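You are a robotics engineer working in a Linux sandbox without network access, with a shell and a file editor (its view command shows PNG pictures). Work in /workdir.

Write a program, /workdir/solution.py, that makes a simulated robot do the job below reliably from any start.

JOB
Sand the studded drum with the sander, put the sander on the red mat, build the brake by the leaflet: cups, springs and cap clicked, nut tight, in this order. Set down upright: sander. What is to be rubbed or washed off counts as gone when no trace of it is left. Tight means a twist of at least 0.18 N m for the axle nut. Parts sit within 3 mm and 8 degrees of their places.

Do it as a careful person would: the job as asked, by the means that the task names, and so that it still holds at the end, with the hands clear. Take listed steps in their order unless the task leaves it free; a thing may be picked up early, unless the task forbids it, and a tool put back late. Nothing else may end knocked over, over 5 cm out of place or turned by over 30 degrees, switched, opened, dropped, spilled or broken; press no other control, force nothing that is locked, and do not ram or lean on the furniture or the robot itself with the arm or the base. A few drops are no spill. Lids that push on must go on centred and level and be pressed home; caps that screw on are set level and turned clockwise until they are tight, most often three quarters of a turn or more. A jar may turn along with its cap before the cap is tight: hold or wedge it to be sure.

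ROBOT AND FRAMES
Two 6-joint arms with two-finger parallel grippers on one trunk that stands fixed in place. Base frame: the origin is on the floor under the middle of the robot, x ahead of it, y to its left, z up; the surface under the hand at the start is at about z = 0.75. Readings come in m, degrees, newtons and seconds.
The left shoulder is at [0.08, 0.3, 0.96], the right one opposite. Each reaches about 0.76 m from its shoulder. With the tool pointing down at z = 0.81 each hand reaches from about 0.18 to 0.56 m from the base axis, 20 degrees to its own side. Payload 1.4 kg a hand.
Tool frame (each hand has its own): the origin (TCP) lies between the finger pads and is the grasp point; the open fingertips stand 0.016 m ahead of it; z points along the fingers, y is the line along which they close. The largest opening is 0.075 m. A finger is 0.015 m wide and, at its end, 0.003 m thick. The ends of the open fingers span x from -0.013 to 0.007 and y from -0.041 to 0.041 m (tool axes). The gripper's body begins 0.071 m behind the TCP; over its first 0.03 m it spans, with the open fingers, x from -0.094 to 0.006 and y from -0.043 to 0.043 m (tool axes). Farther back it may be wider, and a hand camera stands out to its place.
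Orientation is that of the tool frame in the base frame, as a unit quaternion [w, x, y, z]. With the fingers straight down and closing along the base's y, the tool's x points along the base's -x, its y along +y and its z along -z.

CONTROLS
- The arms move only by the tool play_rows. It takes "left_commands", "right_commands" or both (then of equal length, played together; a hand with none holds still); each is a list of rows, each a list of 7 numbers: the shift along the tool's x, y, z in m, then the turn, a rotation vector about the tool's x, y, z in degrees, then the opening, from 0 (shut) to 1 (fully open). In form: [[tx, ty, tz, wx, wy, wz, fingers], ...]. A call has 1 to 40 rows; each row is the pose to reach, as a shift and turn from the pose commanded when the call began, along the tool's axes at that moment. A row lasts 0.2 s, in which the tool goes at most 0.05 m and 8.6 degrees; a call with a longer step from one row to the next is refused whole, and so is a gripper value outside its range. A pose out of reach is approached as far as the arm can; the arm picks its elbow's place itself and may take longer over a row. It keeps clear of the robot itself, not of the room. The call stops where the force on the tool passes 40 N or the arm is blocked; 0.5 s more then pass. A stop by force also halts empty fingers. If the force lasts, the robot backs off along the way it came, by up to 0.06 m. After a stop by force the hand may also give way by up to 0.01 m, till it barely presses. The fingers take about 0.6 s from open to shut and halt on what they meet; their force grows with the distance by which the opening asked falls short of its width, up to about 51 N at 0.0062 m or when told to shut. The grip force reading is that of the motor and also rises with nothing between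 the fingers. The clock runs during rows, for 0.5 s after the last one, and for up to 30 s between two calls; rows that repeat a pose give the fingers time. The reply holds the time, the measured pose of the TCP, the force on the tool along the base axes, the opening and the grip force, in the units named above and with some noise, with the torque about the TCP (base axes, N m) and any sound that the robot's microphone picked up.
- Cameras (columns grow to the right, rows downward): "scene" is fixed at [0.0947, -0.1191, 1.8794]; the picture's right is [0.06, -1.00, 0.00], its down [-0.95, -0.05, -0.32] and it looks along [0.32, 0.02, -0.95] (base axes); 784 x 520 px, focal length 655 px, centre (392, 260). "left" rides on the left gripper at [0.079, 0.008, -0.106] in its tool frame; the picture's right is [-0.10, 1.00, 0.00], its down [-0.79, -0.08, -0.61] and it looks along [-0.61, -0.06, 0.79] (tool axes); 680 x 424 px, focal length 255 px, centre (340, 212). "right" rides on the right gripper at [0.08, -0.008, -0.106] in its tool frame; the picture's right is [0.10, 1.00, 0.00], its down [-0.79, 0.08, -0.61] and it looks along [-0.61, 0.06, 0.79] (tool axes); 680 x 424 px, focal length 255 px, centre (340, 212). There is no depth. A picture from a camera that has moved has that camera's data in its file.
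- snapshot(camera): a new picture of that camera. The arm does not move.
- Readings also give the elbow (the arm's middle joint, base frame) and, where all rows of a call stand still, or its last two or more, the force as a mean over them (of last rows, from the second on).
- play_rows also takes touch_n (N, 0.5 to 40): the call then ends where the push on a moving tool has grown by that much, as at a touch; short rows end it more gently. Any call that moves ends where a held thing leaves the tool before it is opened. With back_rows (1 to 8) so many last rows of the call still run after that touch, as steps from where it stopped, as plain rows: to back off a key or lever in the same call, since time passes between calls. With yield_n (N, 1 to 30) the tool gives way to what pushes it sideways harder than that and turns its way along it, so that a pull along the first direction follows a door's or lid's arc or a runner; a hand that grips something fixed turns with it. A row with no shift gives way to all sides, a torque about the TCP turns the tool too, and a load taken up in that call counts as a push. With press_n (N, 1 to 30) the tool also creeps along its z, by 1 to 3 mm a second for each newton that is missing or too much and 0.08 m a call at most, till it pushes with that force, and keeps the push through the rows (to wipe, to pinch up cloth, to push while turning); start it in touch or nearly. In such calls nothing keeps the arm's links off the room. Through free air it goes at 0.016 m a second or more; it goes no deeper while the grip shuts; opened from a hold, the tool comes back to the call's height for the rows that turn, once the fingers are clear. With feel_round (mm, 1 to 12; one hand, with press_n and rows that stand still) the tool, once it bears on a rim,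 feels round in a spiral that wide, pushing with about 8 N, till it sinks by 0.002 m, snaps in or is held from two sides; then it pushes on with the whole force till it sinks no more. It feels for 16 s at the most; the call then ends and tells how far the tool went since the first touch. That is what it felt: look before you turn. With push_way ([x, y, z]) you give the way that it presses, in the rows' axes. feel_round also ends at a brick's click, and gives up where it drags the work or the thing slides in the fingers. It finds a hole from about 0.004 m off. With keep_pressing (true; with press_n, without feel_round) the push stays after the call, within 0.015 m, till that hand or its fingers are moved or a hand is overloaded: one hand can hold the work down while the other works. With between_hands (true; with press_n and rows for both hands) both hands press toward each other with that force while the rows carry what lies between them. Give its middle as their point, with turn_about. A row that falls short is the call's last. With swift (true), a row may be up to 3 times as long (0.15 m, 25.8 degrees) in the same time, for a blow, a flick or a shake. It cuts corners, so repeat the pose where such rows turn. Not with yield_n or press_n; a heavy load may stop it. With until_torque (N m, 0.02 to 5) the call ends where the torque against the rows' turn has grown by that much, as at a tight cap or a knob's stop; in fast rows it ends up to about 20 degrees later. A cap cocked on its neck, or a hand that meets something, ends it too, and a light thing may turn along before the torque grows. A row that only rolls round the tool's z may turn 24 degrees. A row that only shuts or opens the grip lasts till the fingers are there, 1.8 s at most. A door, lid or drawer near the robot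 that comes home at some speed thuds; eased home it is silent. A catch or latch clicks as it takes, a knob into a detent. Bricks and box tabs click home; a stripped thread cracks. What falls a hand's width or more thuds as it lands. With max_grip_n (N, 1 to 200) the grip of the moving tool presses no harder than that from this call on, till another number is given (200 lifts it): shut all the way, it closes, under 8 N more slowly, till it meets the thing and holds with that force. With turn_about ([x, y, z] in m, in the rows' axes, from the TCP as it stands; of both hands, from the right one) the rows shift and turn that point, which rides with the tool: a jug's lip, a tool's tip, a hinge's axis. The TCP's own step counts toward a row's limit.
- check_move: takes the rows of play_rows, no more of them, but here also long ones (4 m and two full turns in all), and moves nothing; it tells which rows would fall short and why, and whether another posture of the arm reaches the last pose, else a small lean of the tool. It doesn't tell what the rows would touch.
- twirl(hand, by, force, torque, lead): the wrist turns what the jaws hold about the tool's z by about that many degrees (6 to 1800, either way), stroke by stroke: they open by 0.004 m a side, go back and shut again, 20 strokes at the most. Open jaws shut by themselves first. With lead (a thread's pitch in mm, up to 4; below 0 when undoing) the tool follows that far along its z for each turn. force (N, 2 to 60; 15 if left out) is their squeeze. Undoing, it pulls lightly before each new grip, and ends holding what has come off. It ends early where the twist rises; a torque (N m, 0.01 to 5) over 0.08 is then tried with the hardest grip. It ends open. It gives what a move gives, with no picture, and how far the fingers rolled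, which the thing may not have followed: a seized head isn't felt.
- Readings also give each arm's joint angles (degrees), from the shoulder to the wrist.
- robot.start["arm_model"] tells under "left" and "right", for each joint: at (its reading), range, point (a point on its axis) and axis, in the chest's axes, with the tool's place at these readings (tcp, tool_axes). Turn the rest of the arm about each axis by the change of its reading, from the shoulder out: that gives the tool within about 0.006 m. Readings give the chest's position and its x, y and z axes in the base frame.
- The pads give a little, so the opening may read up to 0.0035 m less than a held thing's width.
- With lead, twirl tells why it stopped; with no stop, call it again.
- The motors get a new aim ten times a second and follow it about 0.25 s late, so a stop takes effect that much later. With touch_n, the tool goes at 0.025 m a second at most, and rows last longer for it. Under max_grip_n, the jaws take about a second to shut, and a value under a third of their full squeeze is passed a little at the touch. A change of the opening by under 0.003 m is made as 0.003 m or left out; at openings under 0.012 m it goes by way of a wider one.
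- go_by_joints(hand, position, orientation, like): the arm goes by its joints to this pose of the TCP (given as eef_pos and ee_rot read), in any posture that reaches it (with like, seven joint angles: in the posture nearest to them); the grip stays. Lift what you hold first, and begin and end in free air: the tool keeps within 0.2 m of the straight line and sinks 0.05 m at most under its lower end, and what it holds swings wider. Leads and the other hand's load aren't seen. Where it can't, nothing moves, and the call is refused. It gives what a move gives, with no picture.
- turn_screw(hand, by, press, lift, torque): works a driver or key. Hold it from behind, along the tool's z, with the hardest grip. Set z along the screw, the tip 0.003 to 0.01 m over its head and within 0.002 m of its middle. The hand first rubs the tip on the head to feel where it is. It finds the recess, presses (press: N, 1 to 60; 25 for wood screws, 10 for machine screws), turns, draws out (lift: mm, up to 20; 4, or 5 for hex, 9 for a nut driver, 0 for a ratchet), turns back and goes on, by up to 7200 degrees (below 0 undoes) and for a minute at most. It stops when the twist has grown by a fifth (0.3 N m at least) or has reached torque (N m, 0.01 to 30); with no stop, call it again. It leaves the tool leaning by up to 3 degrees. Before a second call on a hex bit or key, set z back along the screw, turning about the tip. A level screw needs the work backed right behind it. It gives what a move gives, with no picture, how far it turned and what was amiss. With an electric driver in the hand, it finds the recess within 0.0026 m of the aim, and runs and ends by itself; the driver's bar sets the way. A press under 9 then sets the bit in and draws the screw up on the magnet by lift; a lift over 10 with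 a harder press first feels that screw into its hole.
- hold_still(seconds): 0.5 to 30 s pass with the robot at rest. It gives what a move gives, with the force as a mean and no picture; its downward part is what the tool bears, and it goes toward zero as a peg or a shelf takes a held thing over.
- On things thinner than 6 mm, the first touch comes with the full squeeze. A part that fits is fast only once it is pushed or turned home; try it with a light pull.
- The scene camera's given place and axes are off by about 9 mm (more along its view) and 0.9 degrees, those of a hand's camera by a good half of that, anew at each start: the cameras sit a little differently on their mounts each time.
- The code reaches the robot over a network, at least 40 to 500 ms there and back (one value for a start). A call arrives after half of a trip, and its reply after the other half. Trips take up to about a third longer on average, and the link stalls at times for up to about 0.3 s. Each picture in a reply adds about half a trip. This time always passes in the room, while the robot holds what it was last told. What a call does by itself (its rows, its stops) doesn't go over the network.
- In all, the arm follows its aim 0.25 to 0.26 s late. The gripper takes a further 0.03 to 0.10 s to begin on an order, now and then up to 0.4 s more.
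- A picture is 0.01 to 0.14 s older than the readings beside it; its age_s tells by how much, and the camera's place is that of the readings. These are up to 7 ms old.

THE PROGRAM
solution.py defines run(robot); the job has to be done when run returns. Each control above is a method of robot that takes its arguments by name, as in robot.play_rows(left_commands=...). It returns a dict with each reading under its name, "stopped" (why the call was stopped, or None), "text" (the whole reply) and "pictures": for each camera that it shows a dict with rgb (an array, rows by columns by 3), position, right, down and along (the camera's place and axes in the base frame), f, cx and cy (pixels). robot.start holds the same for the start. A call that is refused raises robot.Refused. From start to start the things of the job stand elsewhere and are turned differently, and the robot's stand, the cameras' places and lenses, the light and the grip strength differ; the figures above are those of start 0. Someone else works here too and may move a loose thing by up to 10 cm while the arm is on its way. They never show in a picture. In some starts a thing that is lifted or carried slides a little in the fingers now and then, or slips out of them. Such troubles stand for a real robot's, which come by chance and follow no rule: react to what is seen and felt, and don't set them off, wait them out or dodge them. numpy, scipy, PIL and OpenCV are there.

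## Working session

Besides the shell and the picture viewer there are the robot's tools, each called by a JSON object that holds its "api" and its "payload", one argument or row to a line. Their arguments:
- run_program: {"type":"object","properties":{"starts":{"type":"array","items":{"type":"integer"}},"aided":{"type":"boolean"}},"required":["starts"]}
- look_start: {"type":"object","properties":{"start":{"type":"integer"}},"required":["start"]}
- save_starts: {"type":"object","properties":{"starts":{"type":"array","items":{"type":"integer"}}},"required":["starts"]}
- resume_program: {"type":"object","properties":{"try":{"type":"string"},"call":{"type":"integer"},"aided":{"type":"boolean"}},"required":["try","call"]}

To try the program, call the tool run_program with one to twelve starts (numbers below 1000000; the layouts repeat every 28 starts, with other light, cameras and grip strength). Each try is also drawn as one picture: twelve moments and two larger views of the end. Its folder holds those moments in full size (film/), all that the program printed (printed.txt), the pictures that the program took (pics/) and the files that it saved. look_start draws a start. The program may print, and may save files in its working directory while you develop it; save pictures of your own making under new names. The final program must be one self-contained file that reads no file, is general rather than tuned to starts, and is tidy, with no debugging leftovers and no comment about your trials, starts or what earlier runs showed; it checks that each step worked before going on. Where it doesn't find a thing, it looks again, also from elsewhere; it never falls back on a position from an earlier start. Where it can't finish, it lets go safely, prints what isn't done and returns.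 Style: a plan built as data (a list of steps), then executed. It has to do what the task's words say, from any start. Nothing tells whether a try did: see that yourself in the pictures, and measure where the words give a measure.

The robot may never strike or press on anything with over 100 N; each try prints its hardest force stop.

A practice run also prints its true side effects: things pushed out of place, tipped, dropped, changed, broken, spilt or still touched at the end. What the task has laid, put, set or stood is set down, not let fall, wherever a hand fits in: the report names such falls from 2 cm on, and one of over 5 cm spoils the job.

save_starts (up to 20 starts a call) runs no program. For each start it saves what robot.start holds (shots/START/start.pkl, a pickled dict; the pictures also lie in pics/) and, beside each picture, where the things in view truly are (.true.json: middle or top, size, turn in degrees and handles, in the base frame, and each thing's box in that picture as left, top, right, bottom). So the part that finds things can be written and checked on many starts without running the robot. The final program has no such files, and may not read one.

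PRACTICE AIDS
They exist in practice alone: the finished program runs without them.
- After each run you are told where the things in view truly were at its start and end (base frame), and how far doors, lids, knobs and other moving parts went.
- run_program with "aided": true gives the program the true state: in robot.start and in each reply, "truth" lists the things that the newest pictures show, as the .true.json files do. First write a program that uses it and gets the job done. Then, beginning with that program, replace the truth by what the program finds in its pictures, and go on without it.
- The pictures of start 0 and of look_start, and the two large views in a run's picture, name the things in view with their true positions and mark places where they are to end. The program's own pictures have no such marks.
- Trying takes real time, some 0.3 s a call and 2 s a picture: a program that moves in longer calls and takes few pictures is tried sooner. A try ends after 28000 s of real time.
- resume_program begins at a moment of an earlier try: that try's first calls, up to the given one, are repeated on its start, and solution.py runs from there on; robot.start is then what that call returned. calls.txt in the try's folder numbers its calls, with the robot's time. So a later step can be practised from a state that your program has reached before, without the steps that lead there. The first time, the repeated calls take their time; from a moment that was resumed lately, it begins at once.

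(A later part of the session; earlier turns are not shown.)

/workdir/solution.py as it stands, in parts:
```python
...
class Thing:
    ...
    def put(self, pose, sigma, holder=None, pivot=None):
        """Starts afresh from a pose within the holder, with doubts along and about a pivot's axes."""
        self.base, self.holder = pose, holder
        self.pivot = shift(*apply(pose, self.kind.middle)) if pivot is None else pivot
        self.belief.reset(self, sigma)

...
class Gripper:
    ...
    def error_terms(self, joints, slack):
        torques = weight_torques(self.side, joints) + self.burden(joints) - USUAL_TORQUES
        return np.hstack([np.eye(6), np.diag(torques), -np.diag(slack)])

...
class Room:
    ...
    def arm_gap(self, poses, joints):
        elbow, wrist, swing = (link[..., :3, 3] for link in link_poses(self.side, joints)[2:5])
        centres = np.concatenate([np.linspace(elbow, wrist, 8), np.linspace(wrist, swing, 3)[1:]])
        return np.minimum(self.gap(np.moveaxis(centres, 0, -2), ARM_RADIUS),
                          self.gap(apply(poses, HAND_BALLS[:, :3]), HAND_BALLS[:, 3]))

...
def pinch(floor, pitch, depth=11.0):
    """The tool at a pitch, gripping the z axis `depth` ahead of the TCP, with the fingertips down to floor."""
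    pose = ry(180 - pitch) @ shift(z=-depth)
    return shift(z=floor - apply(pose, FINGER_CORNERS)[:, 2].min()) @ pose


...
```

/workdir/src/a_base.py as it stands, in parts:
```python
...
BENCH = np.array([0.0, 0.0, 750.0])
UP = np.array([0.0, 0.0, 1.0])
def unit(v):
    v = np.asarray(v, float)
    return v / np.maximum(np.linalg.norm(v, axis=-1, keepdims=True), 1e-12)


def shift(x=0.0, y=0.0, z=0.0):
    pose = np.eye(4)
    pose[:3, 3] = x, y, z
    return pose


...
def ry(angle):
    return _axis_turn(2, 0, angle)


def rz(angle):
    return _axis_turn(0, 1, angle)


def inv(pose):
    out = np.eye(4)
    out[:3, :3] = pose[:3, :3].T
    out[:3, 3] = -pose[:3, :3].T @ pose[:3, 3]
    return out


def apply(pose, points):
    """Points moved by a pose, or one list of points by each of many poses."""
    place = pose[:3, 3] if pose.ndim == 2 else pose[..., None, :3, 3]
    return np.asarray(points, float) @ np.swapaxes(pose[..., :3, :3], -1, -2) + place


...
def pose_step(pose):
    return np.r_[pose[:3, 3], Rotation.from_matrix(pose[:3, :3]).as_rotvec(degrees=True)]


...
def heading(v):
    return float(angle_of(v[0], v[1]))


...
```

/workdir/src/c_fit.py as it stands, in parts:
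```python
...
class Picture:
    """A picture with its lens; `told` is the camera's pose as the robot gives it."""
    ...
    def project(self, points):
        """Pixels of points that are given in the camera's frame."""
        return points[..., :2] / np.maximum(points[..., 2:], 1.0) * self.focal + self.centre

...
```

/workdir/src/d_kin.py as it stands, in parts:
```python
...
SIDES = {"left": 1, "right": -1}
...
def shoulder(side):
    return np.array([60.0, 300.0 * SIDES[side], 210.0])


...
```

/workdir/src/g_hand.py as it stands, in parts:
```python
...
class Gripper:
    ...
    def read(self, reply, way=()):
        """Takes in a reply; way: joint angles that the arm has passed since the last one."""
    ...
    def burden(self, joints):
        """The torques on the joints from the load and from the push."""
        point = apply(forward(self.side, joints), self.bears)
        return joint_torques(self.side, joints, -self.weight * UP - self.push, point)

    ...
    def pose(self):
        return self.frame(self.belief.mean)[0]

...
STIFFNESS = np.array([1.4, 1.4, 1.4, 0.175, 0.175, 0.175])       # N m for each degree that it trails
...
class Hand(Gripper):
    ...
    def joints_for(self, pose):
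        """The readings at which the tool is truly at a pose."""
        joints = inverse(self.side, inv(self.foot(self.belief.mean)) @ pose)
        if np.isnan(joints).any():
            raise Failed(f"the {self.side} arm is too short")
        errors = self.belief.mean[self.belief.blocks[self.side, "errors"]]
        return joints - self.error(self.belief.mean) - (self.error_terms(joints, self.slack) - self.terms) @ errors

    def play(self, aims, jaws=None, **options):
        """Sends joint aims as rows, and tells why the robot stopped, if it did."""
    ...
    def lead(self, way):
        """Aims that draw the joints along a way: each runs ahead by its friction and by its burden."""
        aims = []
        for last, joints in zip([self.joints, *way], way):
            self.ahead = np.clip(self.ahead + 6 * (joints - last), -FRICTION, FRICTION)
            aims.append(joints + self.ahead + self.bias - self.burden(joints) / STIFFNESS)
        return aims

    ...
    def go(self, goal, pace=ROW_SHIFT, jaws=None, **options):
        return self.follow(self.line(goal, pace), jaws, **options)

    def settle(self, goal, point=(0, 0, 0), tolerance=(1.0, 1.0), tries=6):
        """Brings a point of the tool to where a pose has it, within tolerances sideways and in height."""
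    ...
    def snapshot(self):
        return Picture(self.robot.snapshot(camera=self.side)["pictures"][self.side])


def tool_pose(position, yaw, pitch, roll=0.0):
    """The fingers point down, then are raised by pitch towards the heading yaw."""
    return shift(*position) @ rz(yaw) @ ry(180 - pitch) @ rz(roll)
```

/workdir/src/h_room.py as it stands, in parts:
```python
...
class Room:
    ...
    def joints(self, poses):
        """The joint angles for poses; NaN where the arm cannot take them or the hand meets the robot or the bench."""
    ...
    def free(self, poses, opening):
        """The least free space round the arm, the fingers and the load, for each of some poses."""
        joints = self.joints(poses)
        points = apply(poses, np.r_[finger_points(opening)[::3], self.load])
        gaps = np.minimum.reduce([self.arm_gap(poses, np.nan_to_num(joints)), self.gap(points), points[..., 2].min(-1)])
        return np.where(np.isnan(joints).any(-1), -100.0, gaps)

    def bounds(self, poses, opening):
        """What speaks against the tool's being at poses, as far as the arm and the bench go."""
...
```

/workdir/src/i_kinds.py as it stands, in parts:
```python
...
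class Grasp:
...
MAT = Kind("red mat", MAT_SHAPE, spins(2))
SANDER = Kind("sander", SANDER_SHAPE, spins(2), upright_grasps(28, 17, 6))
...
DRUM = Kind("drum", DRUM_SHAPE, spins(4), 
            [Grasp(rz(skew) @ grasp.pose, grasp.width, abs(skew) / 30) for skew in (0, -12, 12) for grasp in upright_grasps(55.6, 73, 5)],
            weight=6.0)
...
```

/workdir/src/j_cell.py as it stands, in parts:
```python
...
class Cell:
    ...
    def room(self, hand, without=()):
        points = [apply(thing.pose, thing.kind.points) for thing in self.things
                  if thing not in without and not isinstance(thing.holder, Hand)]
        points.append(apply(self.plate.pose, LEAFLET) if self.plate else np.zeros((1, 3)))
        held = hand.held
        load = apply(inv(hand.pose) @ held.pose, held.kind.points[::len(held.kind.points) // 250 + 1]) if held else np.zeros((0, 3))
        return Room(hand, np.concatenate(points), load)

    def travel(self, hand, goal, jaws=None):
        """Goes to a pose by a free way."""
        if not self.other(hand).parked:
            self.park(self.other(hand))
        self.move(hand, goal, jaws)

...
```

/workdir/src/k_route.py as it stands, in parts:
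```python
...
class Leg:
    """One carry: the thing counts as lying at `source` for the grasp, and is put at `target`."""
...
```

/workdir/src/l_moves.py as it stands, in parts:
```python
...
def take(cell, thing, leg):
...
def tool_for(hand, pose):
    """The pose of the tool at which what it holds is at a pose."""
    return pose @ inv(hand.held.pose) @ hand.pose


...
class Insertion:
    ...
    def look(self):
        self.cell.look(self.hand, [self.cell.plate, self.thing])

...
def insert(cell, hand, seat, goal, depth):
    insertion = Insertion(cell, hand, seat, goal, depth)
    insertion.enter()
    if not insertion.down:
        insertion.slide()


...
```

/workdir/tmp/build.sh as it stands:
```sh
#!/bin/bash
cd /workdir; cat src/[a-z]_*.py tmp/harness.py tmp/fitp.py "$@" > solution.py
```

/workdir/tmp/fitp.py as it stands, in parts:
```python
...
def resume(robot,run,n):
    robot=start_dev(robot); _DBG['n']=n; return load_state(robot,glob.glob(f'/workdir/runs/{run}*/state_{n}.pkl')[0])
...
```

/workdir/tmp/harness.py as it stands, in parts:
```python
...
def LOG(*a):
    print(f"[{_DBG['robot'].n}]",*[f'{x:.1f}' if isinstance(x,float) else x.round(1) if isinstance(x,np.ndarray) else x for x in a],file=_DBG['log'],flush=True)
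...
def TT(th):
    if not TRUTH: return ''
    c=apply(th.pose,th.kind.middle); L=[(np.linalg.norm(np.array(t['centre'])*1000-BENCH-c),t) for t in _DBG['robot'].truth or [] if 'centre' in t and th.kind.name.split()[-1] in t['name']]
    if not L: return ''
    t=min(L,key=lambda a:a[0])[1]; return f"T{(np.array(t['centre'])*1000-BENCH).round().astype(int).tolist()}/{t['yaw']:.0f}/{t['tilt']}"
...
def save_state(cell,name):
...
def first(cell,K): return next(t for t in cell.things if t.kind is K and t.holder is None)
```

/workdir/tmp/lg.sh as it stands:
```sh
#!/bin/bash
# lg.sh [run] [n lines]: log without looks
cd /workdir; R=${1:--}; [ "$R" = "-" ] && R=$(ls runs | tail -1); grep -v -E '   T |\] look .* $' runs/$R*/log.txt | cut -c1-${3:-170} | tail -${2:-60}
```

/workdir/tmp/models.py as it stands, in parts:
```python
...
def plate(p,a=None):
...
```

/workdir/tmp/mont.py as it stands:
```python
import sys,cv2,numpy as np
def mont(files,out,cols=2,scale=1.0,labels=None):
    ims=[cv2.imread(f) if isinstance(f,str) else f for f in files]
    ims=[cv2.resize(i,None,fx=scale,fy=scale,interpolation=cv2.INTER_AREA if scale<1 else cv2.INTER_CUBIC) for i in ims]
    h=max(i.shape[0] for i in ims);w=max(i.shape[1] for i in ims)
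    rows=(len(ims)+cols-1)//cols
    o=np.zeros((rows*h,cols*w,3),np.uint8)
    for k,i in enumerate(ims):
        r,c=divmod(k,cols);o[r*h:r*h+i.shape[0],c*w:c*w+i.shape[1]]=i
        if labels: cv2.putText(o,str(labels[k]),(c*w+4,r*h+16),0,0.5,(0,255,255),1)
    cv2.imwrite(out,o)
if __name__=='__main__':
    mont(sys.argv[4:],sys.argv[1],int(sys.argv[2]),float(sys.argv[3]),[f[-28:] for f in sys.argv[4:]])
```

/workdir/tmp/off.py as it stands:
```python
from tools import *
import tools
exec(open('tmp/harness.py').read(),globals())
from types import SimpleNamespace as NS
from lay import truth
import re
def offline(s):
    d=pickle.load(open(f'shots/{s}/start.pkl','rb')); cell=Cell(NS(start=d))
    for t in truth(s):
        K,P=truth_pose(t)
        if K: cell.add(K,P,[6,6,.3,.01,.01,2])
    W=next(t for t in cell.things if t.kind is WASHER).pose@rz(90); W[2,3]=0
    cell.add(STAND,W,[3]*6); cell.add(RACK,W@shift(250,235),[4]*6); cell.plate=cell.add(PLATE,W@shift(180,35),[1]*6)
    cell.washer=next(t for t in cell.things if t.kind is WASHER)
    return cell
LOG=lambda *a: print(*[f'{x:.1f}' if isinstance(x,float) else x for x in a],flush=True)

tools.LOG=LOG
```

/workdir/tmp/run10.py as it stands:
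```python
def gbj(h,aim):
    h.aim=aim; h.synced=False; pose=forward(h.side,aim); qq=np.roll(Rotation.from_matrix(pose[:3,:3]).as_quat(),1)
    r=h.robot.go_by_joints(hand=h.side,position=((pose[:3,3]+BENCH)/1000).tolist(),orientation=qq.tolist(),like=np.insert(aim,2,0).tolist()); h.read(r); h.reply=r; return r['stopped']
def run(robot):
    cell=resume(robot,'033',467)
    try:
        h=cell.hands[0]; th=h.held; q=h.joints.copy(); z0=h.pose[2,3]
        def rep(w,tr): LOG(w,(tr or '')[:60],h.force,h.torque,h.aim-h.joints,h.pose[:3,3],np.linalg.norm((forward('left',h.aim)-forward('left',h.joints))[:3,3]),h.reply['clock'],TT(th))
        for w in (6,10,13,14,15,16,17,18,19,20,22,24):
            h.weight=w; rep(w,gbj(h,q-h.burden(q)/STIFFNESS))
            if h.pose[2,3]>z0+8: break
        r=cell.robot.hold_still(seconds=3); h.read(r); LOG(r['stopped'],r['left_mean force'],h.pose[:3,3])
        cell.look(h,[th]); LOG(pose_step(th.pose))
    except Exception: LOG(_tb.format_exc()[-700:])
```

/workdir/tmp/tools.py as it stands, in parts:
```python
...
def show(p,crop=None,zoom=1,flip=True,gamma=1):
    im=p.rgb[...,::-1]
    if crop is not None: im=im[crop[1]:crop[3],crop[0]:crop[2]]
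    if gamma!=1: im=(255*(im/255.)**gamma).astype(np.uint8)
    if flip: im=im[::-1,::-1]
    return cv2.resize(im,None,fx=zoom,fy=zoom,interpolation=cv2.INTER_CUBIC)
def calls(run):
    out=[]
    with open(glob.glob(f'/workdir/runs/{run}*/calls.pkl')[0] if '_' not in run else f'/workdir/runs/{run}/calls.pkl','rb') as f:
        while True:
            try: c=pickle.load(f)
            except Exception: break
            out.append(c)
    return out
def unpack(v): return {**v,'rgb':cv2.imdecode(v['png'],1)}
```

View /workdir/runs/036_start24/film.png

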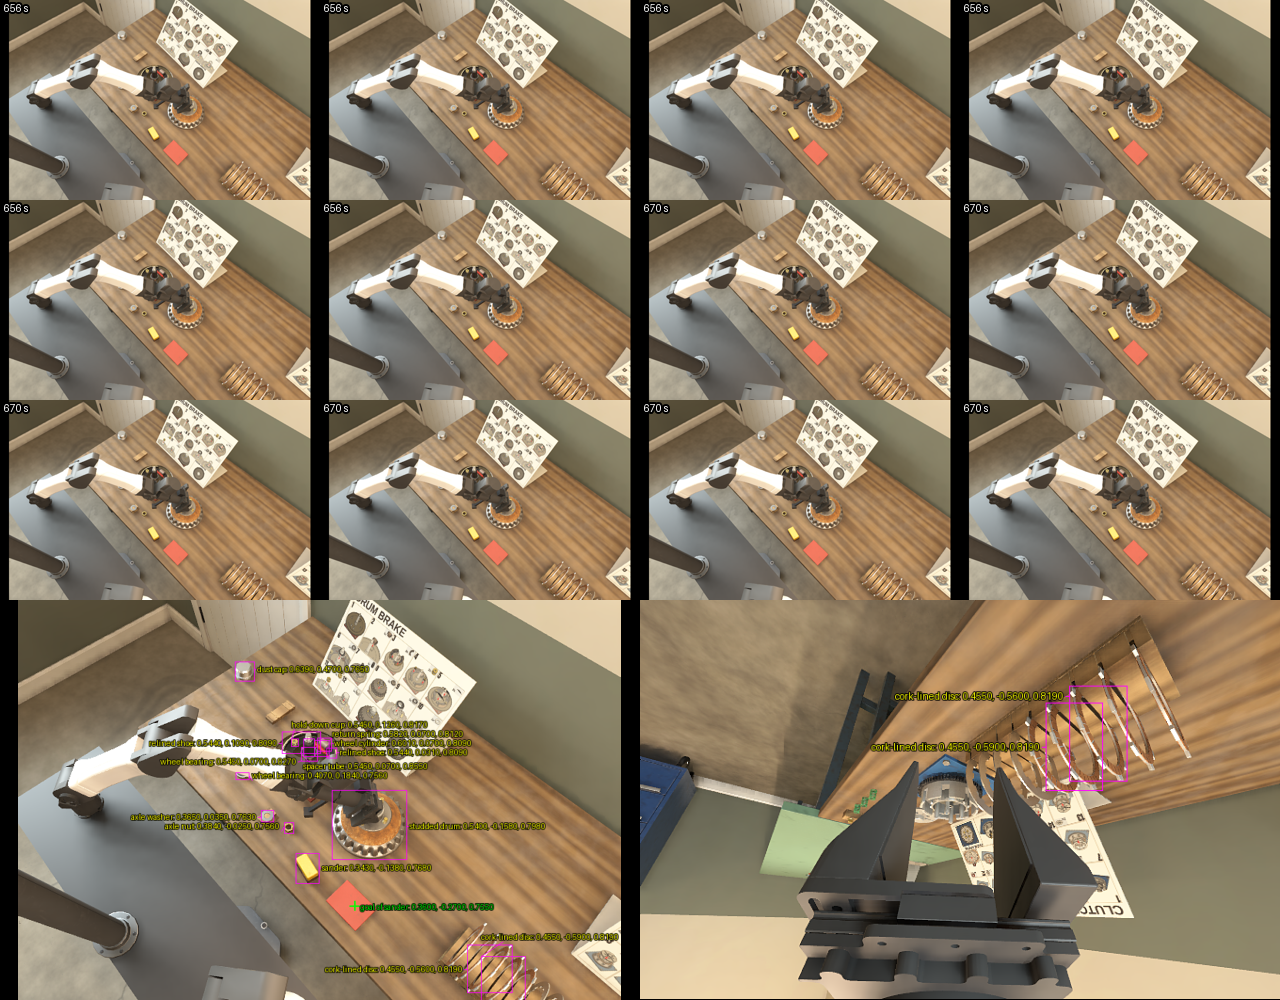

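```bash
cd /workdir && python - <<'EOF'
s=open('/workdir/tmp/run10.py').read()
i=s.index("        for w in (6,10"); j=s.index("    except Exception")
s=s[:i]+"""        sg=1
        for w in (0,7,14,20):
            q=h.joints.copy(); h.weight=w; p0=h.pose[:3,3].copy(); t=np.cross(UP,unit((p0-shoulder('left'))*[1,1,0]))
            for f in range(0,26,2):
                h.push=sg*f*t; tr=gbj(h,q-h.burden(q)/STIFFNESS); d=(h.pose[:3,3]-p0)@t
                LOG(w,f,(tr or '')[:30],h.force,h.aim-h.joints,d,TT(th))
                if abs(h.joints[0]-q[0])>.6+.02*f or tr: break
            h.push=np.zeros(3); h.weight=0; gbj(h,h.joints.copy()); sg=-sg
"""+s[j:]
open('/workdir/tmp/run10.py','w').write(s)
EOF
tmp/build.sh tmp/run10.py
```

```text
(no output)
```

{"api": "resume_program", "payload": {
  "try": "runs/033_start24",
  "call": 467,
  "aided": true
}}

```text
start 24: the program ran to its end; ended at 676 s after 25 calls; force stops 0; side effects: br drum is still touched; picture: runs/037_start24/film.png
truly, at the start (base frame, m): sander middle [0.343, -0.138, 0.768], turned -103.0 degrees; studded drum middle [0.55, -0.166, 0.798], turned 51.0 degrees; red mat top [0.36, -0.27, 0.755], turned -90.0 degrees; wheel cylinder middle [0.366, 0.378, 0.763], turned 72.0 degrees; relined shoe middle [0.484, 0.415, 0.764], turned 77.0 degrees; wheel bearing middle [0.345, 0.108, 0.756], turned -36.0 degrees; relined shoe middle [0.422, 0.275, 0.764], turned -97.0 degrees; wheel bearing middle [0.406, 0.184, 0.756], turned 49.0 degrees; spacer tube middle [0.425, 0.061, 0.772], turned -174.0 degrees; axle washer middle [0.365, 0.035, 0.763], turned -90.0 degrees; hold-down cup middle [0.533, 0.488, 0.756], turned -8.0 degrees; hold-down cup middle [0.375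, 0.44, 0.756], turned -128.0 degrees; return spring middle [0.653, 0.217, 0.754], turned -140.0 degrees; return spring middle [0.625, 0.376, 0.754], turned -17.0 degrees; axle nut middle [0.384, -0.025, 0.756], turned -144.0 degrees; dust cap middle [0.639, 0.47, 0.765], turned 4.0 degrees
truly, at the end (base frame, m): sander middle [0.343, -0.138, 0.768], turned -103.0 degrees; studded drum middle [0.549, -0.157, 0.798], turned 51.0 degrees; red mat top [0.36, -0.27, 0.755], turned -90.0 degrees; wheel cylinder middle [0.601, 0.07, 0.809], turned -89.0 degrees; relined shoe middle [0.544, 0.109, 0.809], turned 90.0 degrees; wheel bearing middle [0.545, 0.07, 0.827], turned -46.0 degrees; relined shoe middle [0.544, 0.031, 0.809], turned -90.0 degrees; wheel bearing middle [0.407, 0.184, 0.756], turned 50.0 degrees; spacer tube middle [0.545, 0.07, 0.855], turned 165.0 degrees; axle washer middle [0.365, 0.035, 0.763], turned -90.0 degrees; hold-down cup middle [0.545, 0.126, 0.817], turned -120.0 degrees; return spring middle [0.582, 0.07, 0.812], turned 88.0 degrees; axle nut middle [0.384, -0.025, 0.756], turned -144.0 degrees; dust cap middle [0.639, 0.47, 0.765], turned 4.0 degrees; cork-lined disc middle [0.455, -0.59, 0.819], turned 0.0 degrees; cork-lined disc middle [0.455, -0.56, 0.819], turned 0.0 degrees
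```

```bash
cd /workdir && tmp/lg.sh - 70 200
```

```text
[1] 0 0  [ 0.9 -1.1  0.2] [ 0.  -0.1  0.   0.   0.   0. ] 0.0 T[546, -163, 48]/51/0
[2] 0 2  [-1.2 -0.2 -0.9] [-0.7 -0.1  0.2 -0.1  1.9 -0.8] 0.6 T[546, -163, 48]/51/0
[3] 0 4  [ 0.8 -6.1 -1. ] [-1.6 -0.1  0.3 -0.3  4.1 -1.5] 1.2 T[546, -163, 48]/51/0
[4] 0 6  [-6.6 -0.6 -0.5] [-2.5 -0.2  0.1 -0.1  5.9 -2.5] 1.5 T[546, -163, 48]/51/0
[5] 0 8  [-6.2 -5.  -0.6] [-3.3 -0.2  0.2 -0.   8.  -3.3] 2.2 T[546, -163, 48]/51/0
[6] 0 10  [-6.9 -4.7  0. ] [-4.2 -0.2  0.3 -0.2 10.  -4. ] 2.9 T[546, -162, 48]/51/0
[7] 0 12  [-3.  -8.3  0.4] [-4.7 -0.1  0.1 -0.  11.5 -4.9] 9.0 T[550, -157, 48]/52/0
[9] 7 0  [-3.8  2.  -6.1] [-0.  -3.  -2.1 -7.1  0.2 -0. ] -0.5 T[552, -154, 48]/52/0
[10] 7 2  [-1.1  4.4 -4.7] [ 0.6 -3.  -2.2 -7.  -1.8  0.8] -2.4 T[552, -154, 48]/52/0
[11] 7 4  [-0.6  5.5 -6.2] [ 1.4 -3.  -2.2 -7.1 -3.9  1.7] -2.7 T[552, -154, 48]/52/0
[12] 7 6  [ 2.   5.9 -5.6] [ 2.3 -3.  -2.2 -7.  -6.   2.4] -3.2 T[552, -154, 48]/52/0
[13] 7 8  [ 0.7  7.2 -5.3] [ 3.1 -3.  -2.3 -7.  -7.6  3.2] -5.0 T[552, -155, 48]/52/0
[14] 7 10  [ 2.1  6.5 -5.4] [ 3.7 -2.9 -2.2 -7.3 -9.   3.9] -11.3 T[547, -160, 48]/51/0
[16] 14 0  [ -5.4   5.8 -11.5] [  0.1  -6.1  -4.1 -14.3   0.    0.1] -0.0 T[544, -162, 48]/51/0
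[17] 14 2  [ -5.2   1.7 -13.8] [ -0.6  -6.1  -4.  -14.3   1.8  -0.7] 2.1 T[544, -162, 48]/51/0
[18] 14 4  [ -4.8  -0.6 -12.1] [ -1.4  -6.1  -4.  -14.5   4.   -1.5] 2.5 T[544, -162, 48]/51/0
[19] 14 6  [ -0.8  -4.3 -13.2] [ -2.3  -6.   -4.2 -14.3   5.7  -2.3] 3.7 T[545, -161, 48]/51/0
[20] 14 8  [ -5.5  -2.1 -10.7] [ -2.5  -6.1  -4.1 -14.3   7.1  -2.9] 13.4 T[552, -153, 48]/52/0
[22] 20 0  [ -0.6   0.3 -19.8] [  0.   -8.6  -6.  -20.2   0.3   0. ] -0.0 T[555, -150, 48]/52/0
[23] 20 2  [ -0.4   3.4 -17.4] [  0.7  -8.8  -6.  -20.2  -1.5   0.8] -0.9 T[554, -151, 48]/52/0
[24] 20 4  [ -2.5   4.6 -18.3] [  1.2  -8.7  -6.  -20.1  -2.9   1.6] -6.8 T[550, -155, 48]/51/0
```

```bash
cd /workdir && cat tmp/lay.py | head -20; python - <<'EOF'
import sys; sys.path.insert(0,'tmp')
from off import *
for s in range(28):
    c=offline(s); g=lambda K: next((t.pose[:2,3] for t in c.things if t.kind is K),np.array([np.nan]*2))
    P=c.plate.pose[:2,3]; D=g(DRUM); S=g(SANDER); d=lambda p:[int(np.nan_to_num(np.linalg.norm(p-shoulder(k)[:2]))) for k in SIDES]
    print(s,'plate',P.round(),d(P),'drum',D.round(),d(D),'rel',(D-P).round(),'sander',S.round(),d(S),'mat',g(MAT).round())
EOF
python - <<'EOF'
import sys; sys.path.insert(0,'/workdir/tmp')
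from tools import *
ims=[]
for run in ('012_start7','012_start24','012_start17'):
    for n,kw,r in calls(run):
        if n=='snapshot' and r.get('truth'):
            side=kw['camera']
            if side=='scene': continue
            p=Picture(unpack(r['pictures'][side])); t=[t for t in r['truth'] if 'drum' in t['name']]
            if not t: continue
            c=apply(inv(p.told),np.array(t[0]['centre'])*1000-BENCH); px=p.project(c)
            if c[2]<260 and (abs(px-[340,170])<[150,110]).all(): ims.append((c[2],show(p)))
ims.sort(key=lambda a:a[0]); print(len(ims)); mont([i for _,i in ims[::max(1,len(ims)//4)]][:4],'/workdir/tmp/m1.png',2)
EOF
```

```text
import json,glob,sys
def truth(s):
    T={}
    for c in ['scene','left','right']:
        for t in json.load(open(f'shots/{s}/pics/000_{c}.true.json'))['things']:
            p=t.get('centre',t.get('top'))
            T[(t['name'],tuple(p))]=t
    return list(T.values())
if __name__=='__main__':
    import collections
    by=collections.defaultdict(list)
    for s in range(40):
        for t in truth(s): by[t['name']].append((s,t))
    for n,l in by.items():
        print(n,len(l),l[0][1]['size'],set(tuple(t['size']) for s,t in l), set(k for s,t in l for k in t))
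        print('   ',' '.join(f"{s}:({t.get('centre',t.get('top'))[0]*1000:.0f},{t.get('centre',t.get('top'))[1]*1000:.0f},{t.get('centre',t.get('top'))[2]*1000-750:.0f}|{t['yaw']:.0f},{t.get('tilt')})" for s,t in l if s<28))
0 plate [545.  20.] [560, 581] drum [ 523. -371.] [815, 468] rel [ -22. -391.] sander [ 367. -126.] [525, 352] mat [ 360. -320.]
1 plate [545.  70.] [536, 610] drum [ 565. -189.] [702, 517] rel [  20. -259.] sander [335. -40.] [437, 378] mat [ 360. -270.]
2 plate [445. 120.] [425, 569] drum [ 456. -133.] [586, 429] rel [  11. -253.] sander [ 227. -125.] [456, 241] mat [ 260. -220.]
3 plate [495. 220.] [442, 677] drum [500. -48.] [560, 507] rel [   5. -268.] sander [309.  84.] [329, 457] mat [ 310. -120.]
4 plate [595. 120.] [564, 680] drum [ 544. -273.] [750, 484] rel [ -51. -393.] sander [358. -43.] [454, 393] mat [ 410. -220.]
5 plate [545.  20.] [560, 581] drum [ 573. -327.] [810, 513] rel [  28. -347.] sander [ 331. -212.] [579, 284] mat [ 360. -320.]
6 plate [495. 120.] [470, 604] drum [ 525. -188.] [674, 478] rel [  30. -308.] sander [333.  -4.] [408, 402] mat [ 310. -220.]
7 plate [545.  70.] [536, 610] drum [ 547. -283.] [759, 487] rel [   2. -353.] sander [370. -52.] [469, 396] mat [ 360. -270.]
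8 plate [495.  20.] [517, 540] drum [ 518. -310.] [762, 458] rel [  23. -330.] sander [ 327. -130.] [506, 316] mat [ 310. -320.]
9 plate [495.  20.] [517, 540] drum [ 511. -270.] [726, 451] rel [  16. -290.] sander [ 325. -170.] [539, 295] mat [ 310. -320.]
10 plate [495.  70.] [492, 571] drum [ 531. -201.] [687, 481] rel [  36. -271.] sander [ 375. -229.] [615, 322] mat [ 310. -270.]
11 plate [495.  20.] [517, 540] drum [ 463. -282.] [707, 403] rel [ -32. -302.] sander [ 303. -164.] [523, 278] mat [ 310. -320.]
12 plate [495.  70.] [492, 571] drum [ 506. -179.] [654, 462] rel [  11. -249.] sander [ 342. -161.] [540, 314] mat [ 310. -270.]
13 plate [445. 120.] [425, 569] drum [ 444. -170.] [606, 405] rel [  -1. -290.] sander [256. -91.] [437, 286] mat [ 260. -220.]
14 plate [545. 120.] [517, 641] drum [ 547. -264.] [745, 488] rel [   2. -384.] sander [456. -97.] [560, 445] mat [ 360. -220.]
15 plate [495. 120.] [470, 604] drum [ 502. -172.] [646, 460] rel [   7. -292.] sander [ 277. -119.] [471, 282] mat [ 310. -220.]
16 plate [545.  70.] [536, 610] drum [ 518. -207.] [683, 467] rel [ -27. -277.] sander [342. -94.] [484, 349] mat [ 360. -270.]
17 plate [545. -30.] [586, 555] drum [ 620. -390.] [888, 567] rel [  75. -360.] sander [ 455. -292.] [711, 395] mat [ 360. -370.]
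18 plate [495. 170.] [454, 640] drum [ 483. -121.] [596, 459] rel [ -12. -291.] sander [309. -50.] [429, 352] mat [ 310. -170.]
19 plate [545.  70.] [536, 610] drum [ 537. -225.] [709, 482] rel [  -8. -295.] sander [388. -52.] [481, 411] mat [ 360. -270.]
20 plate [495. -80.] [577, 487] drum [ 481. -335.] [761, 422] rel [ -14. -255.] sander [ 311. -297.] [647, 251] mat [nan nan]
21 plate [545. 120.] [517, 641] drum [ 556. -184.] [693, 509] rel [  11. -304.] sander [ 340. -103.] [490, 342] mat [ 360. -220.]
22 plate [442. 399.] [394, 796] drum [663. 164.] [618, 760] rel [ 221. -235.] sander [449. 123.] [427, 574] mat [552.  28.]
23 plate [495. 120.] [470, 604] drum [ 497. -168.] [640, 456] rel [   2. -288.] sander [285. -61.] [425, 328] mat [ 310. -220.]
24 plate [545.  70.] [536, 610] drum [ 550. -166.] [676, 507] rel [   5. -236.] sander [ 343. -138.] [521, 326] mat [ 360. -270.]
25 plate [545. 170.] [502, 675] drum [ 517. -157.] [646, 478] rel [ -28. -327.] sander [340. -28.] [431, 390] mat [ 360. -170.]
26 plate [545.  20.] [560, 581] drum [ 566. -295.] [781, 506] rel [  21. -315.] sander [ 357. -212.] [591, 309] mat [ 360. -320.]
27 plate [595. 120.] [564, 680] drum [ 579. -204.] [723, 527] rel [ -16. -324.] sander [392. -74.] [500, 401] mat [ 410. -220.]
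17
```

View /workdir/tmp/m1.png

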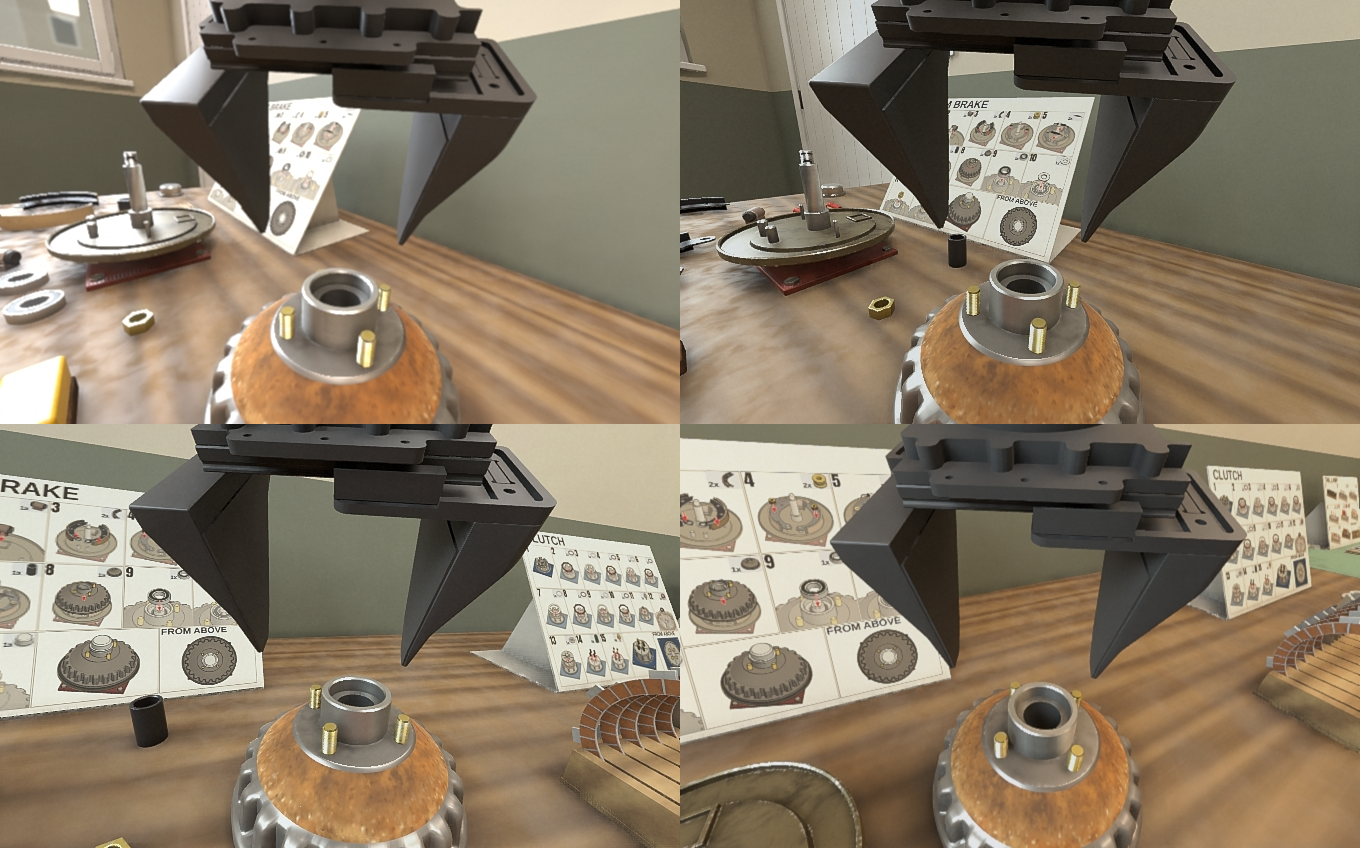

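```bash
cd /workdir && cat > tmp/run11.py <<'EOF'
def pad(phi,flip=1,up=0,along=0): return rz(phi)@shift(61.7,0,55.95)@ry(39.5)@shift(along,0,up)@rz(90*flip)
def run(robot):
    cell=resume(robot,'024',21)
    try:
        h=cell.hands[1]; S=first(cell,SANDER); D=first(cell,DRUM); az=heading(D.pose[:3,3]-shoulder('right'))
        g=tool_pose(D.pose[:3,3]+[0,0,190],az,15); cell.travel(h,g); cell.look(h,[D],30)
        C=shift(*D.pose[:3,3])@rz(az)
        grasp=SANDER.grasps[3]; room=cell.room(h,[S])
        for flip in (1,-1): LOG(flip,[(p,round(float(room.free((C@pad(p,flip)@grasp.pose)[None],30)[0]))) for p in range(0,360,20)])
        src=min(S.pose@SANDER.turns,key=lambda p:room.bounds((p@grasp.pose)[None],40)[0])
        take(cell,S,Leg(h,grasp,src,src,True)); save_state(cell,'sander')
        C=shift(*D.pose[:3,3])@rz(az); room=cell.room(h,[S,D])
        flip=max((1,-1),key=lambda f:room.free((C@pad(130,f)@grasp.pose)[None],30)[0])
        def view(): cell.travel(h,tool_pose(D.pose[:3,3]+[0,0,170]+apply(rz(az),[20,40,0]),az-10,0)); cell.look(h,[D,S]); h.snapshot()
        for F,a,b,n in ((3,170,140,1),(6,120,90,1),(6,120,90,4)):
            cell.travel(h,tool_for(h,C@pad(a,flip,25))); cell.look(h,[D,S]); C=shift(*D.pose[:3,3])@rz(az)
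            h.go(tool_for(h,C@pad(a,flip,4)),8); h.settle(tool_for(h,C@pad(a,flip,3)),(0,0,30),(2,2),2)
            h.bears=apply(inv(h.pose)@S.pose,[0,0,0])
            for k in range(n):
                aims=[]; ph=np.linspace(a,b,9)[::(-1)**k]
                for p in [ph[0],*ph,ph[-1]]:
                    P=C@pad(p,flip); h.push=-F*P[:3,2]+.4*F*np.sign(ph[-1]-ph[0])*np.cross(UP,unit(P[:3,2]*[1,1,0])); aims+=h.lead([h.joints_for(tool_for(h,P))])
                tr=h.play(aims); ph=heading((inv(C)@S.pose)[:3,3]); LOG(F,tr,ph,pose_step(inv(C@pad(ph,flip))@S.pose),h.force,TT(D),h.reply.get('heard'))
            cell.look(h,[D,S]); ph=heading((inv(C)@S.pose)[:3,3]); LOG(ph,pose_step(inv(C@pad(ph,flip))@S.pose))
            h.push=np.zeros(3); h.go(tool_for(h,C@pad(ph,flip,30)),12); view()
    except Exception: LOG(_tb.format_exc()[-700:])
EOF
tmp/build.sh tmp/run11.py
```

```text
(no output)
```

{"api": "resume_program", "payload": {
  "try": "runs/024_start24",
  "call": 21,
  "aided": true
}}

```text
start 24: the program ran to its end; ended at 54 s after 0 calls; force stops 0; side effects: none; picture: runs/038_start24/film.png
truly, at the start (base frame, m): sander middle [0.343, -0.138, 0.768], turned -103.0 degrees; studded drum middle [0.55, -0.166, 0.798], turned 51.0 degrees; red mat top [0.36, -0.27, 0.755], turned -90.0 degrees; wheel cylinder middle [0.366, 0.378, 0.763], turned 72.0 degrees; relined shoe middle [0.484, 0.415, 0.764], turned 77.0 degrees; wheel bearing middle [0.345, 0.108, 0.756], turned -36.0 degrees; relined shoe middle [0.422, 0.275, 0.764], turned -97.0 degrees; wheel bearing middle [0.406, 0.184, 0.756], turned 49.0 degrees; spacer tube middle [0.425, 0.061, 0.772], turned -174.0 degrees; axle washer middle [0.365, 0.035,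 0.763], turned -90.0 degrees; hold-down cup middle [0.533, 0.488, 0.756], turned -8.0 degrees; hold-down cup middle [0.375, 0.44, 0.756], turned -128.0 degrees; return spring middle [0.653, 0.217, 0.754], turned -140.0 degrees; return spring middle [0.625, 0.376, 0.754], turned -17.0 degrees; axle nut middle [0.384, -0.025, 0.756], turned -144.0 degrees; dust cap middle [0.639, 0.47, 0.765], turned 4.0 degrees
truly, at the end (base frame, m): sander middle [0.343, -0.138, 0.768], turned -103.0 degrees; studded drum middle [0.55, -0.166, 0.798], turned 51.0 degrees; red mat top [0.36, -0.27, 0.755], turned -90.0 degrees; wheel cylinder middle [0.366, 0.378, 0.763], turned 72.0 degrees; relined shoe middle [0.484, 0.415, 0.764], turned 77.0 degrees; wheel bearing middle [0.345, 0.108, 0.756], turned -36.0 degrees; relined shoe middle [0.422, 0.275, 0.764], turned -97.0 degrees; wheel bearing middle [0.406, 0.184, 0.756], turned 49.0 degrees; spacer tube middle [0.425, 0.061, 0.772], turned -174.0 degrees; axle washer middle [0.365, 0.035, 0.763], turned -90.0 degrees; hold-down cup middle [0.533, 0.488, 0.756], turned -8.0 degrees; hold-down cup middle [0.375, 0.44, 0.756], turned -128.0 degrees; return spring middle [0.653, 0.217, 0.754], turned -140.0 degrees; return spring middle [0.625, 0.376, 0.754], turned -17.0 degrees; axle nut middle [0.384, -0.025, 0.756], turned -144.0 degrees; dust cap middle [0.639, 0.47, 0.765], turned 4.0 degrees
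```

```bash
cd /workdir && tmp/lg.sh - 70 260; python tmp/ov.py - 2>/dev/null
```

```text
[0] Traceback (most recent call last):
  File "solution.py", line 1698, in run
    g=tool_pose(D.pose[:3,3]+[0,0,190],az,15); cell.travel(h,g); cell.look(h,[D],30)
                                               ~~~~~~~~~~~^^^^^
  File "solution.py", line 1180, in travel
    self.move(hand, goal, jaws)
    ~~~~~~~~~^^^^^^^^^^^^^^^^^^
  File "solution.py", line 1186, in move
    raise Failed(f"no free way for the {hand.side} hand")
<run_path>.Failed: no free way for the right hand
```

View /workdir/tmp/m1.png

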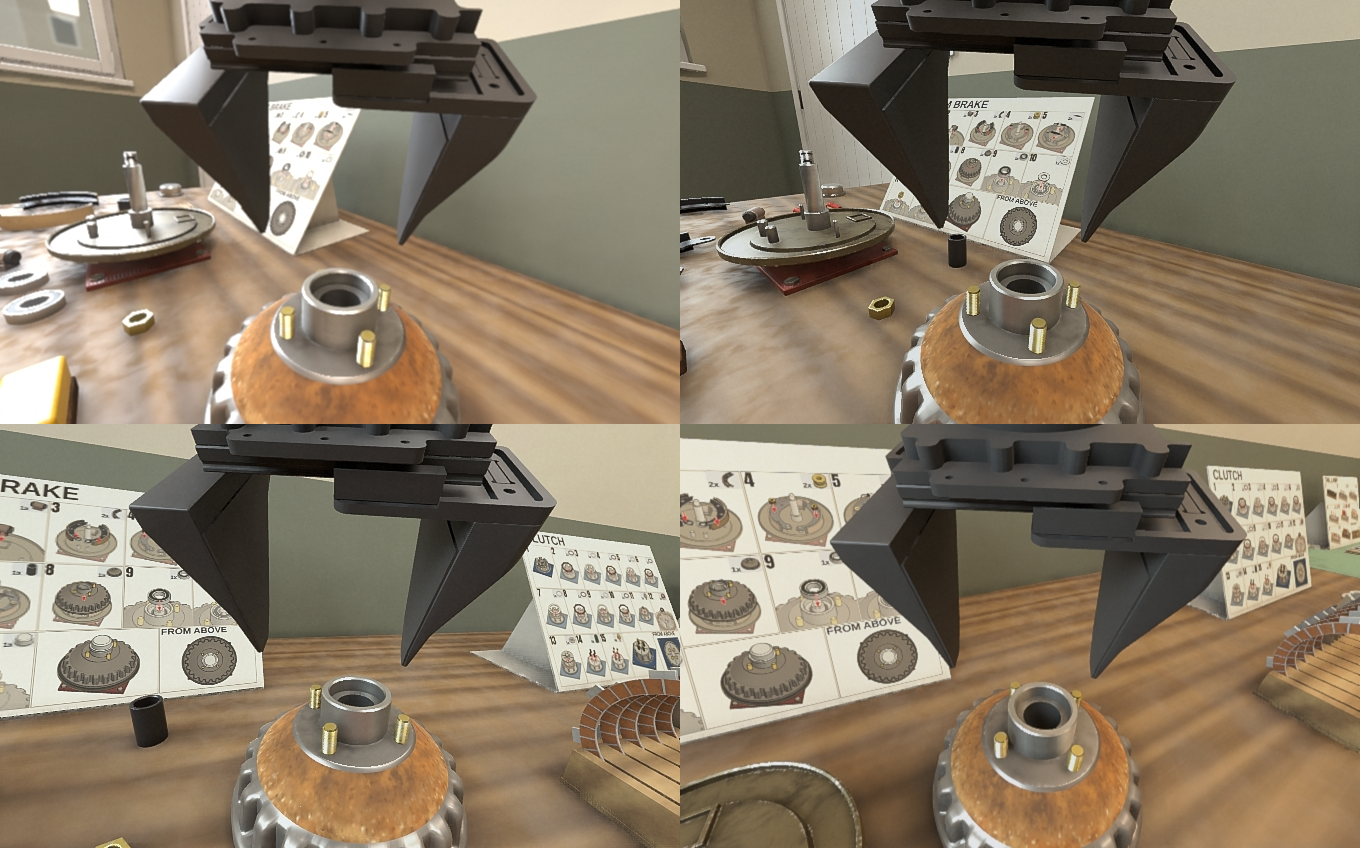

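```bash
cd /workdir && cat > tmp/dry.py <<'EOF'
"""dry run: python tmp/dry.py [start]  (runs solution.py with ideal arms, no pictures)"""
import sys,os,pickle,numpy as np,time
from types import SimpleNamespace as NS
sys.path.insert(0,'/workdir/tmp')
def load(path='/workdir/solution.py'):
    import types; M=types.ModuleType('sol'); sys.modules['sol']=M; G=M.__dict__; exec(compile(open(path).read(),path,'exec'),G)
    n=G['_DBG']; G['TRUTH']=False; n['count']=0
    G['LOG']=lambda *a: print(f"[{n['count']}]",*[f'{x:.1f}' if isinstance(x,float) else x.round(1) if isinstance(x,np.ndarray) else x for x in a],flush=True)
    G['save_state']=lambda *a: None
    def rest(h,aim):
        q=aim-h.ahead-h.bias; q0=getattr(h,'_q',None); q=h.joints.copy() if q0 is None else q0
        for _ in range(30): q=aim-h.ahead-h.bias+h.burden(q)/G['STIFFNESS']
        h.joints=q; h.terms=h.error_terms(q,h.slack); h.aim=aim; h.reply={'heard':'snap','clock':0,'stopped':None}
    def play(h,aims,jaws=None,**o):
        n['count']+=1
        if jaws is not None:
            h.jaws=float(np.clip(jaws,0,75)); fr=sys._getframe(1).f_locals
            h.opening=fr['grasp'].width-1 if jaws==0 and 'grasp' in fr else h.jaws
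        rest(h,aims[-1])
    def jump(h,aim): n['count']+=1; rest(h,aim)
    G['Hand'].play=play; G['Hand'].sync=lambda h: None; G['Hand'].jump=jump; G['Hand'].snapshot=lambda h: None
    def look(cell,*a,**k): n['count']+=1; return True
    G['Cell'].look=look
    G['start_dev']=lambda r: r
    return G
if __name__=='__main__':
    G=load(); s=int(sys.argv[1]) if len(sys.argv)>1 else 24
    G['run'](NS(start=pickle.load(open(f'/workdir/shots/{s}/start.pkl','rb'))))
EOF
python - <<'EOF'
import sys; sys.path.insert(0,'tmp')
from off import *
def pad(phi,yaw=90,up=0,along=0): return rz(phi)@shift(61.7,0,55.95)@ry(39.5)@shift(along,0,up)@rz(yaw)
cell=offline(24); h=cell.hands[1]; D=first(cell,DRUM); S=first(cell,SANDER); cell.things=[D]; cell.plate=None
for dist in (400,460,510,570):
    C=shift(60+dist,-300); D.put(C,[1]*6); room=cell.room(h)
    print('dist',dist,'  '+''.join(str(p//100) if p%100==0 else ' ' for p in range(0,360,10)))
    for pitch in (0,20,35,48,61):
      for across in (0,1):
        g=rz(90*across)@pinch(17,pitch,6); w=57 if across else 28
        for flip in (1,-1):
            P=np.array([C@pad(p,90*flip)@g for p in range(0,360,10)]); J=room.joints(P); ok=~np.isnan(J).any(1); gap=room.arm_gap(P,np.nan_to_num(J))
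            print(f'{pitch:3d} {across} {flip:2d}  ',''.join('.' if not o else '#' if a>5 else 'x' for o,a in zip(ok,gap)),end='   ')
      print()
EOF
```

```text
dist 400   0         1         2         3     
  0 0  1   ................###########.........     0 0 -1   ..........###########...............     0 1  1   ..........#################.........     0 1 -1   .........#####.........#####........   
 20 0  1   .................#############......    20 0 -1   .......#############................    20 1  1   ...........#######.#######..........    20 1 -1   ........######.........######.......   
 35 0  1   ..................#############.....    35 0 -1   ......#############.................    35 1  1   ............####.....####...........    35 1 -1   .....#########.........#########....   
 48 0  1   ...................#############....    48 0 -1   .....#############..................    48 1  1   ....................................    48 1 -1   #############...........############   
 61 0  1   ....................##..#########...    61 0 -1   ....#########..##...................    61 1  1   ....................................    61 1 -1   ############.............###########   
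dist 460   0         1         2         3     
  0 0  1   ................##########..........     0 0 -1   ...........##########...............     0 1  1   ..........#################.........     0 1 -1   ..........####.........####.........   
 20 0  1   .................############.......    20 0 -1   ........############................    20 1  1   ...........###############..........    20 1 -1   .........#####.........#####........   
 35 0  1   ..................############......    35 0 -1   .......############.................    35 1  1   ............#####...#####...........    35 1 -1   ........#####...........#####.......   
 48 0  1   ...................############.....    48 0 -1   ......############..................    48 1  1   ....................................    48 1 -1   ......#######...........#######.....   
 61 0  1   ...................#############....    61 0 -1   .....#############..................    61 1  1   ....................................    61 1 -1   ############.............###########   
dist 510   0         1         2         3     
  0 0  1   ................##########..........     0 0 -1   ...........##########...............     0 1  1   ...........###############..........     0 1 -1   ...........###.........###..........   
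 20 0  1   .................###########........    20 0 -1   .........###########................    20 1  1   ...........###############..........    20 1 -1   ..........###...........###.........   
 35 0  1   ..................###########.......    35 0 -1   ........###########.................    35 1  1   ............#############...........    35 1 -1   ..........###...........###.........   
 48 0  1   ...................############.....    48 0 -1   ......############..................    48 1  1   ....................................    48 1 -1   .........####...........####........   
 61 0  1   ...................#############....    61 0 -1   .....#############..................    61 1  1   ....................................    61 1 -1   .......#####.............#####......   
dist 570   0         1         2         3     
  0 0  1   ................########............     0 0 -1   .............########...............     0 1  1   ............#############...........     0 1 -1   ............#...........#...........   
 20 0  1   .................#########..........    20 0 -1   ...........#########................    20 1  1   ............#############...........    20 1 -1   ............#...........#...........   
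 35 0  1   ..................##########........    35 0 -1   .........##########.................    35 1  1   ............#############...........    35 1 -1   ............#...........#...........   
 48 0  1   ..................###########.......    48 0 -1   ........###########.................    48 1  1   ....................................    48 1 -1   ....................................   
 61 0  1   ...................############.....    61 0 -1   ......############..................    61 1  1   ....................................    61 1 -1   ....................................   
```

```bash
cd /workdir && cat > tmp/run11.py <<'EOF'
def pad(phi,flip=1,up=0,along=0): return rz(phi)@shift(61.7,0,55.95)@ry(39.5)@shift(along,0,up)@rz(90*flip)
def run(robot):
    cell=resume(robot,'024',21)
    try:
        h=cell.hands[1]; S=first(cell,SANDER); D=first(cell,DRUM); az=heading(D.pose[:3,3]-shoulder('right'))
        def view(th=[]): cell.travel(h,tool_pose(D.pose[:3,3]+[0,0,165]+apply(rz(az),[-90,0,0]),az,5)); cell.look(h,[D]+th,30)
        view()
        grasp=Grasp(rz(90)@pinch(19,10,6),57); room=cell.room(h,[S])
        src=min(S.pose@SANDER.turns,key=lambda p:room.bounds((p@grasp.pose)[None],70)[0])
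        take(cell,S,Leg(h,grasp,src,src,True)); save_state(cell,'sander'); flip=1
        C=shift(*D.pose[:3,3])@rz(az)
        for F,a,b,n in ((3,235,205,1),(6,150,120,1),(6,150,120,4)):
            cell.travel(h,tool_for(h,C@pad(a,flip,25))); cell.look(h,[D,S]); C=shift(*D.pose[:3,3])@rz(az)
            h.go(tool_for(h,C@pad(a,flip,4)),8); h.settle(tool_for(h,C@pad(a,flip,3)),(0,0,30),(2,2),2)
            h.bears=apply(inv(h.pose)@S.pose,[0,0,0])
            for k in range(n):
                aims=[]; ph=np.linspace(a,b,9)[::(-1)**k]
                for p in [ph[0],*ph,ph[-1]]:
                    P=C@pad(p,flip); h.push=-F*P[:3,2]+.4*F*np.sign(ph[-1]-ph[0])*np.cross(UP,unit(P[:3,2]*[1,1,0])); aims+=h.lead([h.joints_for(tool_for(h,P))])
                tr=h.play(aims); ph=heading((inv(C)@S.pose)[:3,3]); LOG(F,tr,ph,pose_step(inv(C@pad(ph,flip))@S.pose),h.force,TT(D),h.reply.get('heard'))
            cell.look(h,[D,S]); ph=heading((inv(C)@S.pose)[:3,3]); LOG(ph,pose_step(inv(C@pad(ph,flip))@S.pose))
            h.push=np.zeros(3); h.go(tool_for(h,C@pad(ph,flip,30)),12); view([S])
    except Exception: LOG(_tb.format_exc()[-700:])
EOF
tmp/build.sh tmp/run11.py; python tmp/dry.py 24
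```

```text
[8] took sander right off [-0.   0.1 -0.  -0.  -0.   0. ] opening 56 [ 1.4 -2.9  0.8]
[14] 3 None -155.0 [-0.  0.  0.  0.  0.  0.] [ 1.4 -2.9  0.8]  snap
[15] -155.0 [-0.  0.  0.  0.  0.  0.]
[22] 6 None 120.1 [-0.  -0.1 -0.  -0.  -0.1 -0. ] [ 1.4 -2.9  0.8]  snap
[23] 120.1 [-0.  -0.1 -0.  -0.  -0.1 -0. ]
[30] 6 None 120.1 [ 0.  -0.1 -0.  -0.  -0.1 -0. ] [ 1.4 -2.9  0.8]  snap
[31] 6 None 150.0 [-0.  -0.1  0.  -0.   0.   0. ] [ 1.4 -2.9  0.8]  snap
[32] 6 None 120.1 [-0.  -0.1 -0.  -0.  -0.1 -0. ] [ 1.4 -2.9  0.8]  snap
[33] 6 None 150.0 [-0.  -0.1  0.  -0.   0.   0. ] [ 1.4 -2.9  0.8]  snap
[34] 150.0 [-0.  -0.1  0.  -0.   0.   0. ]
```

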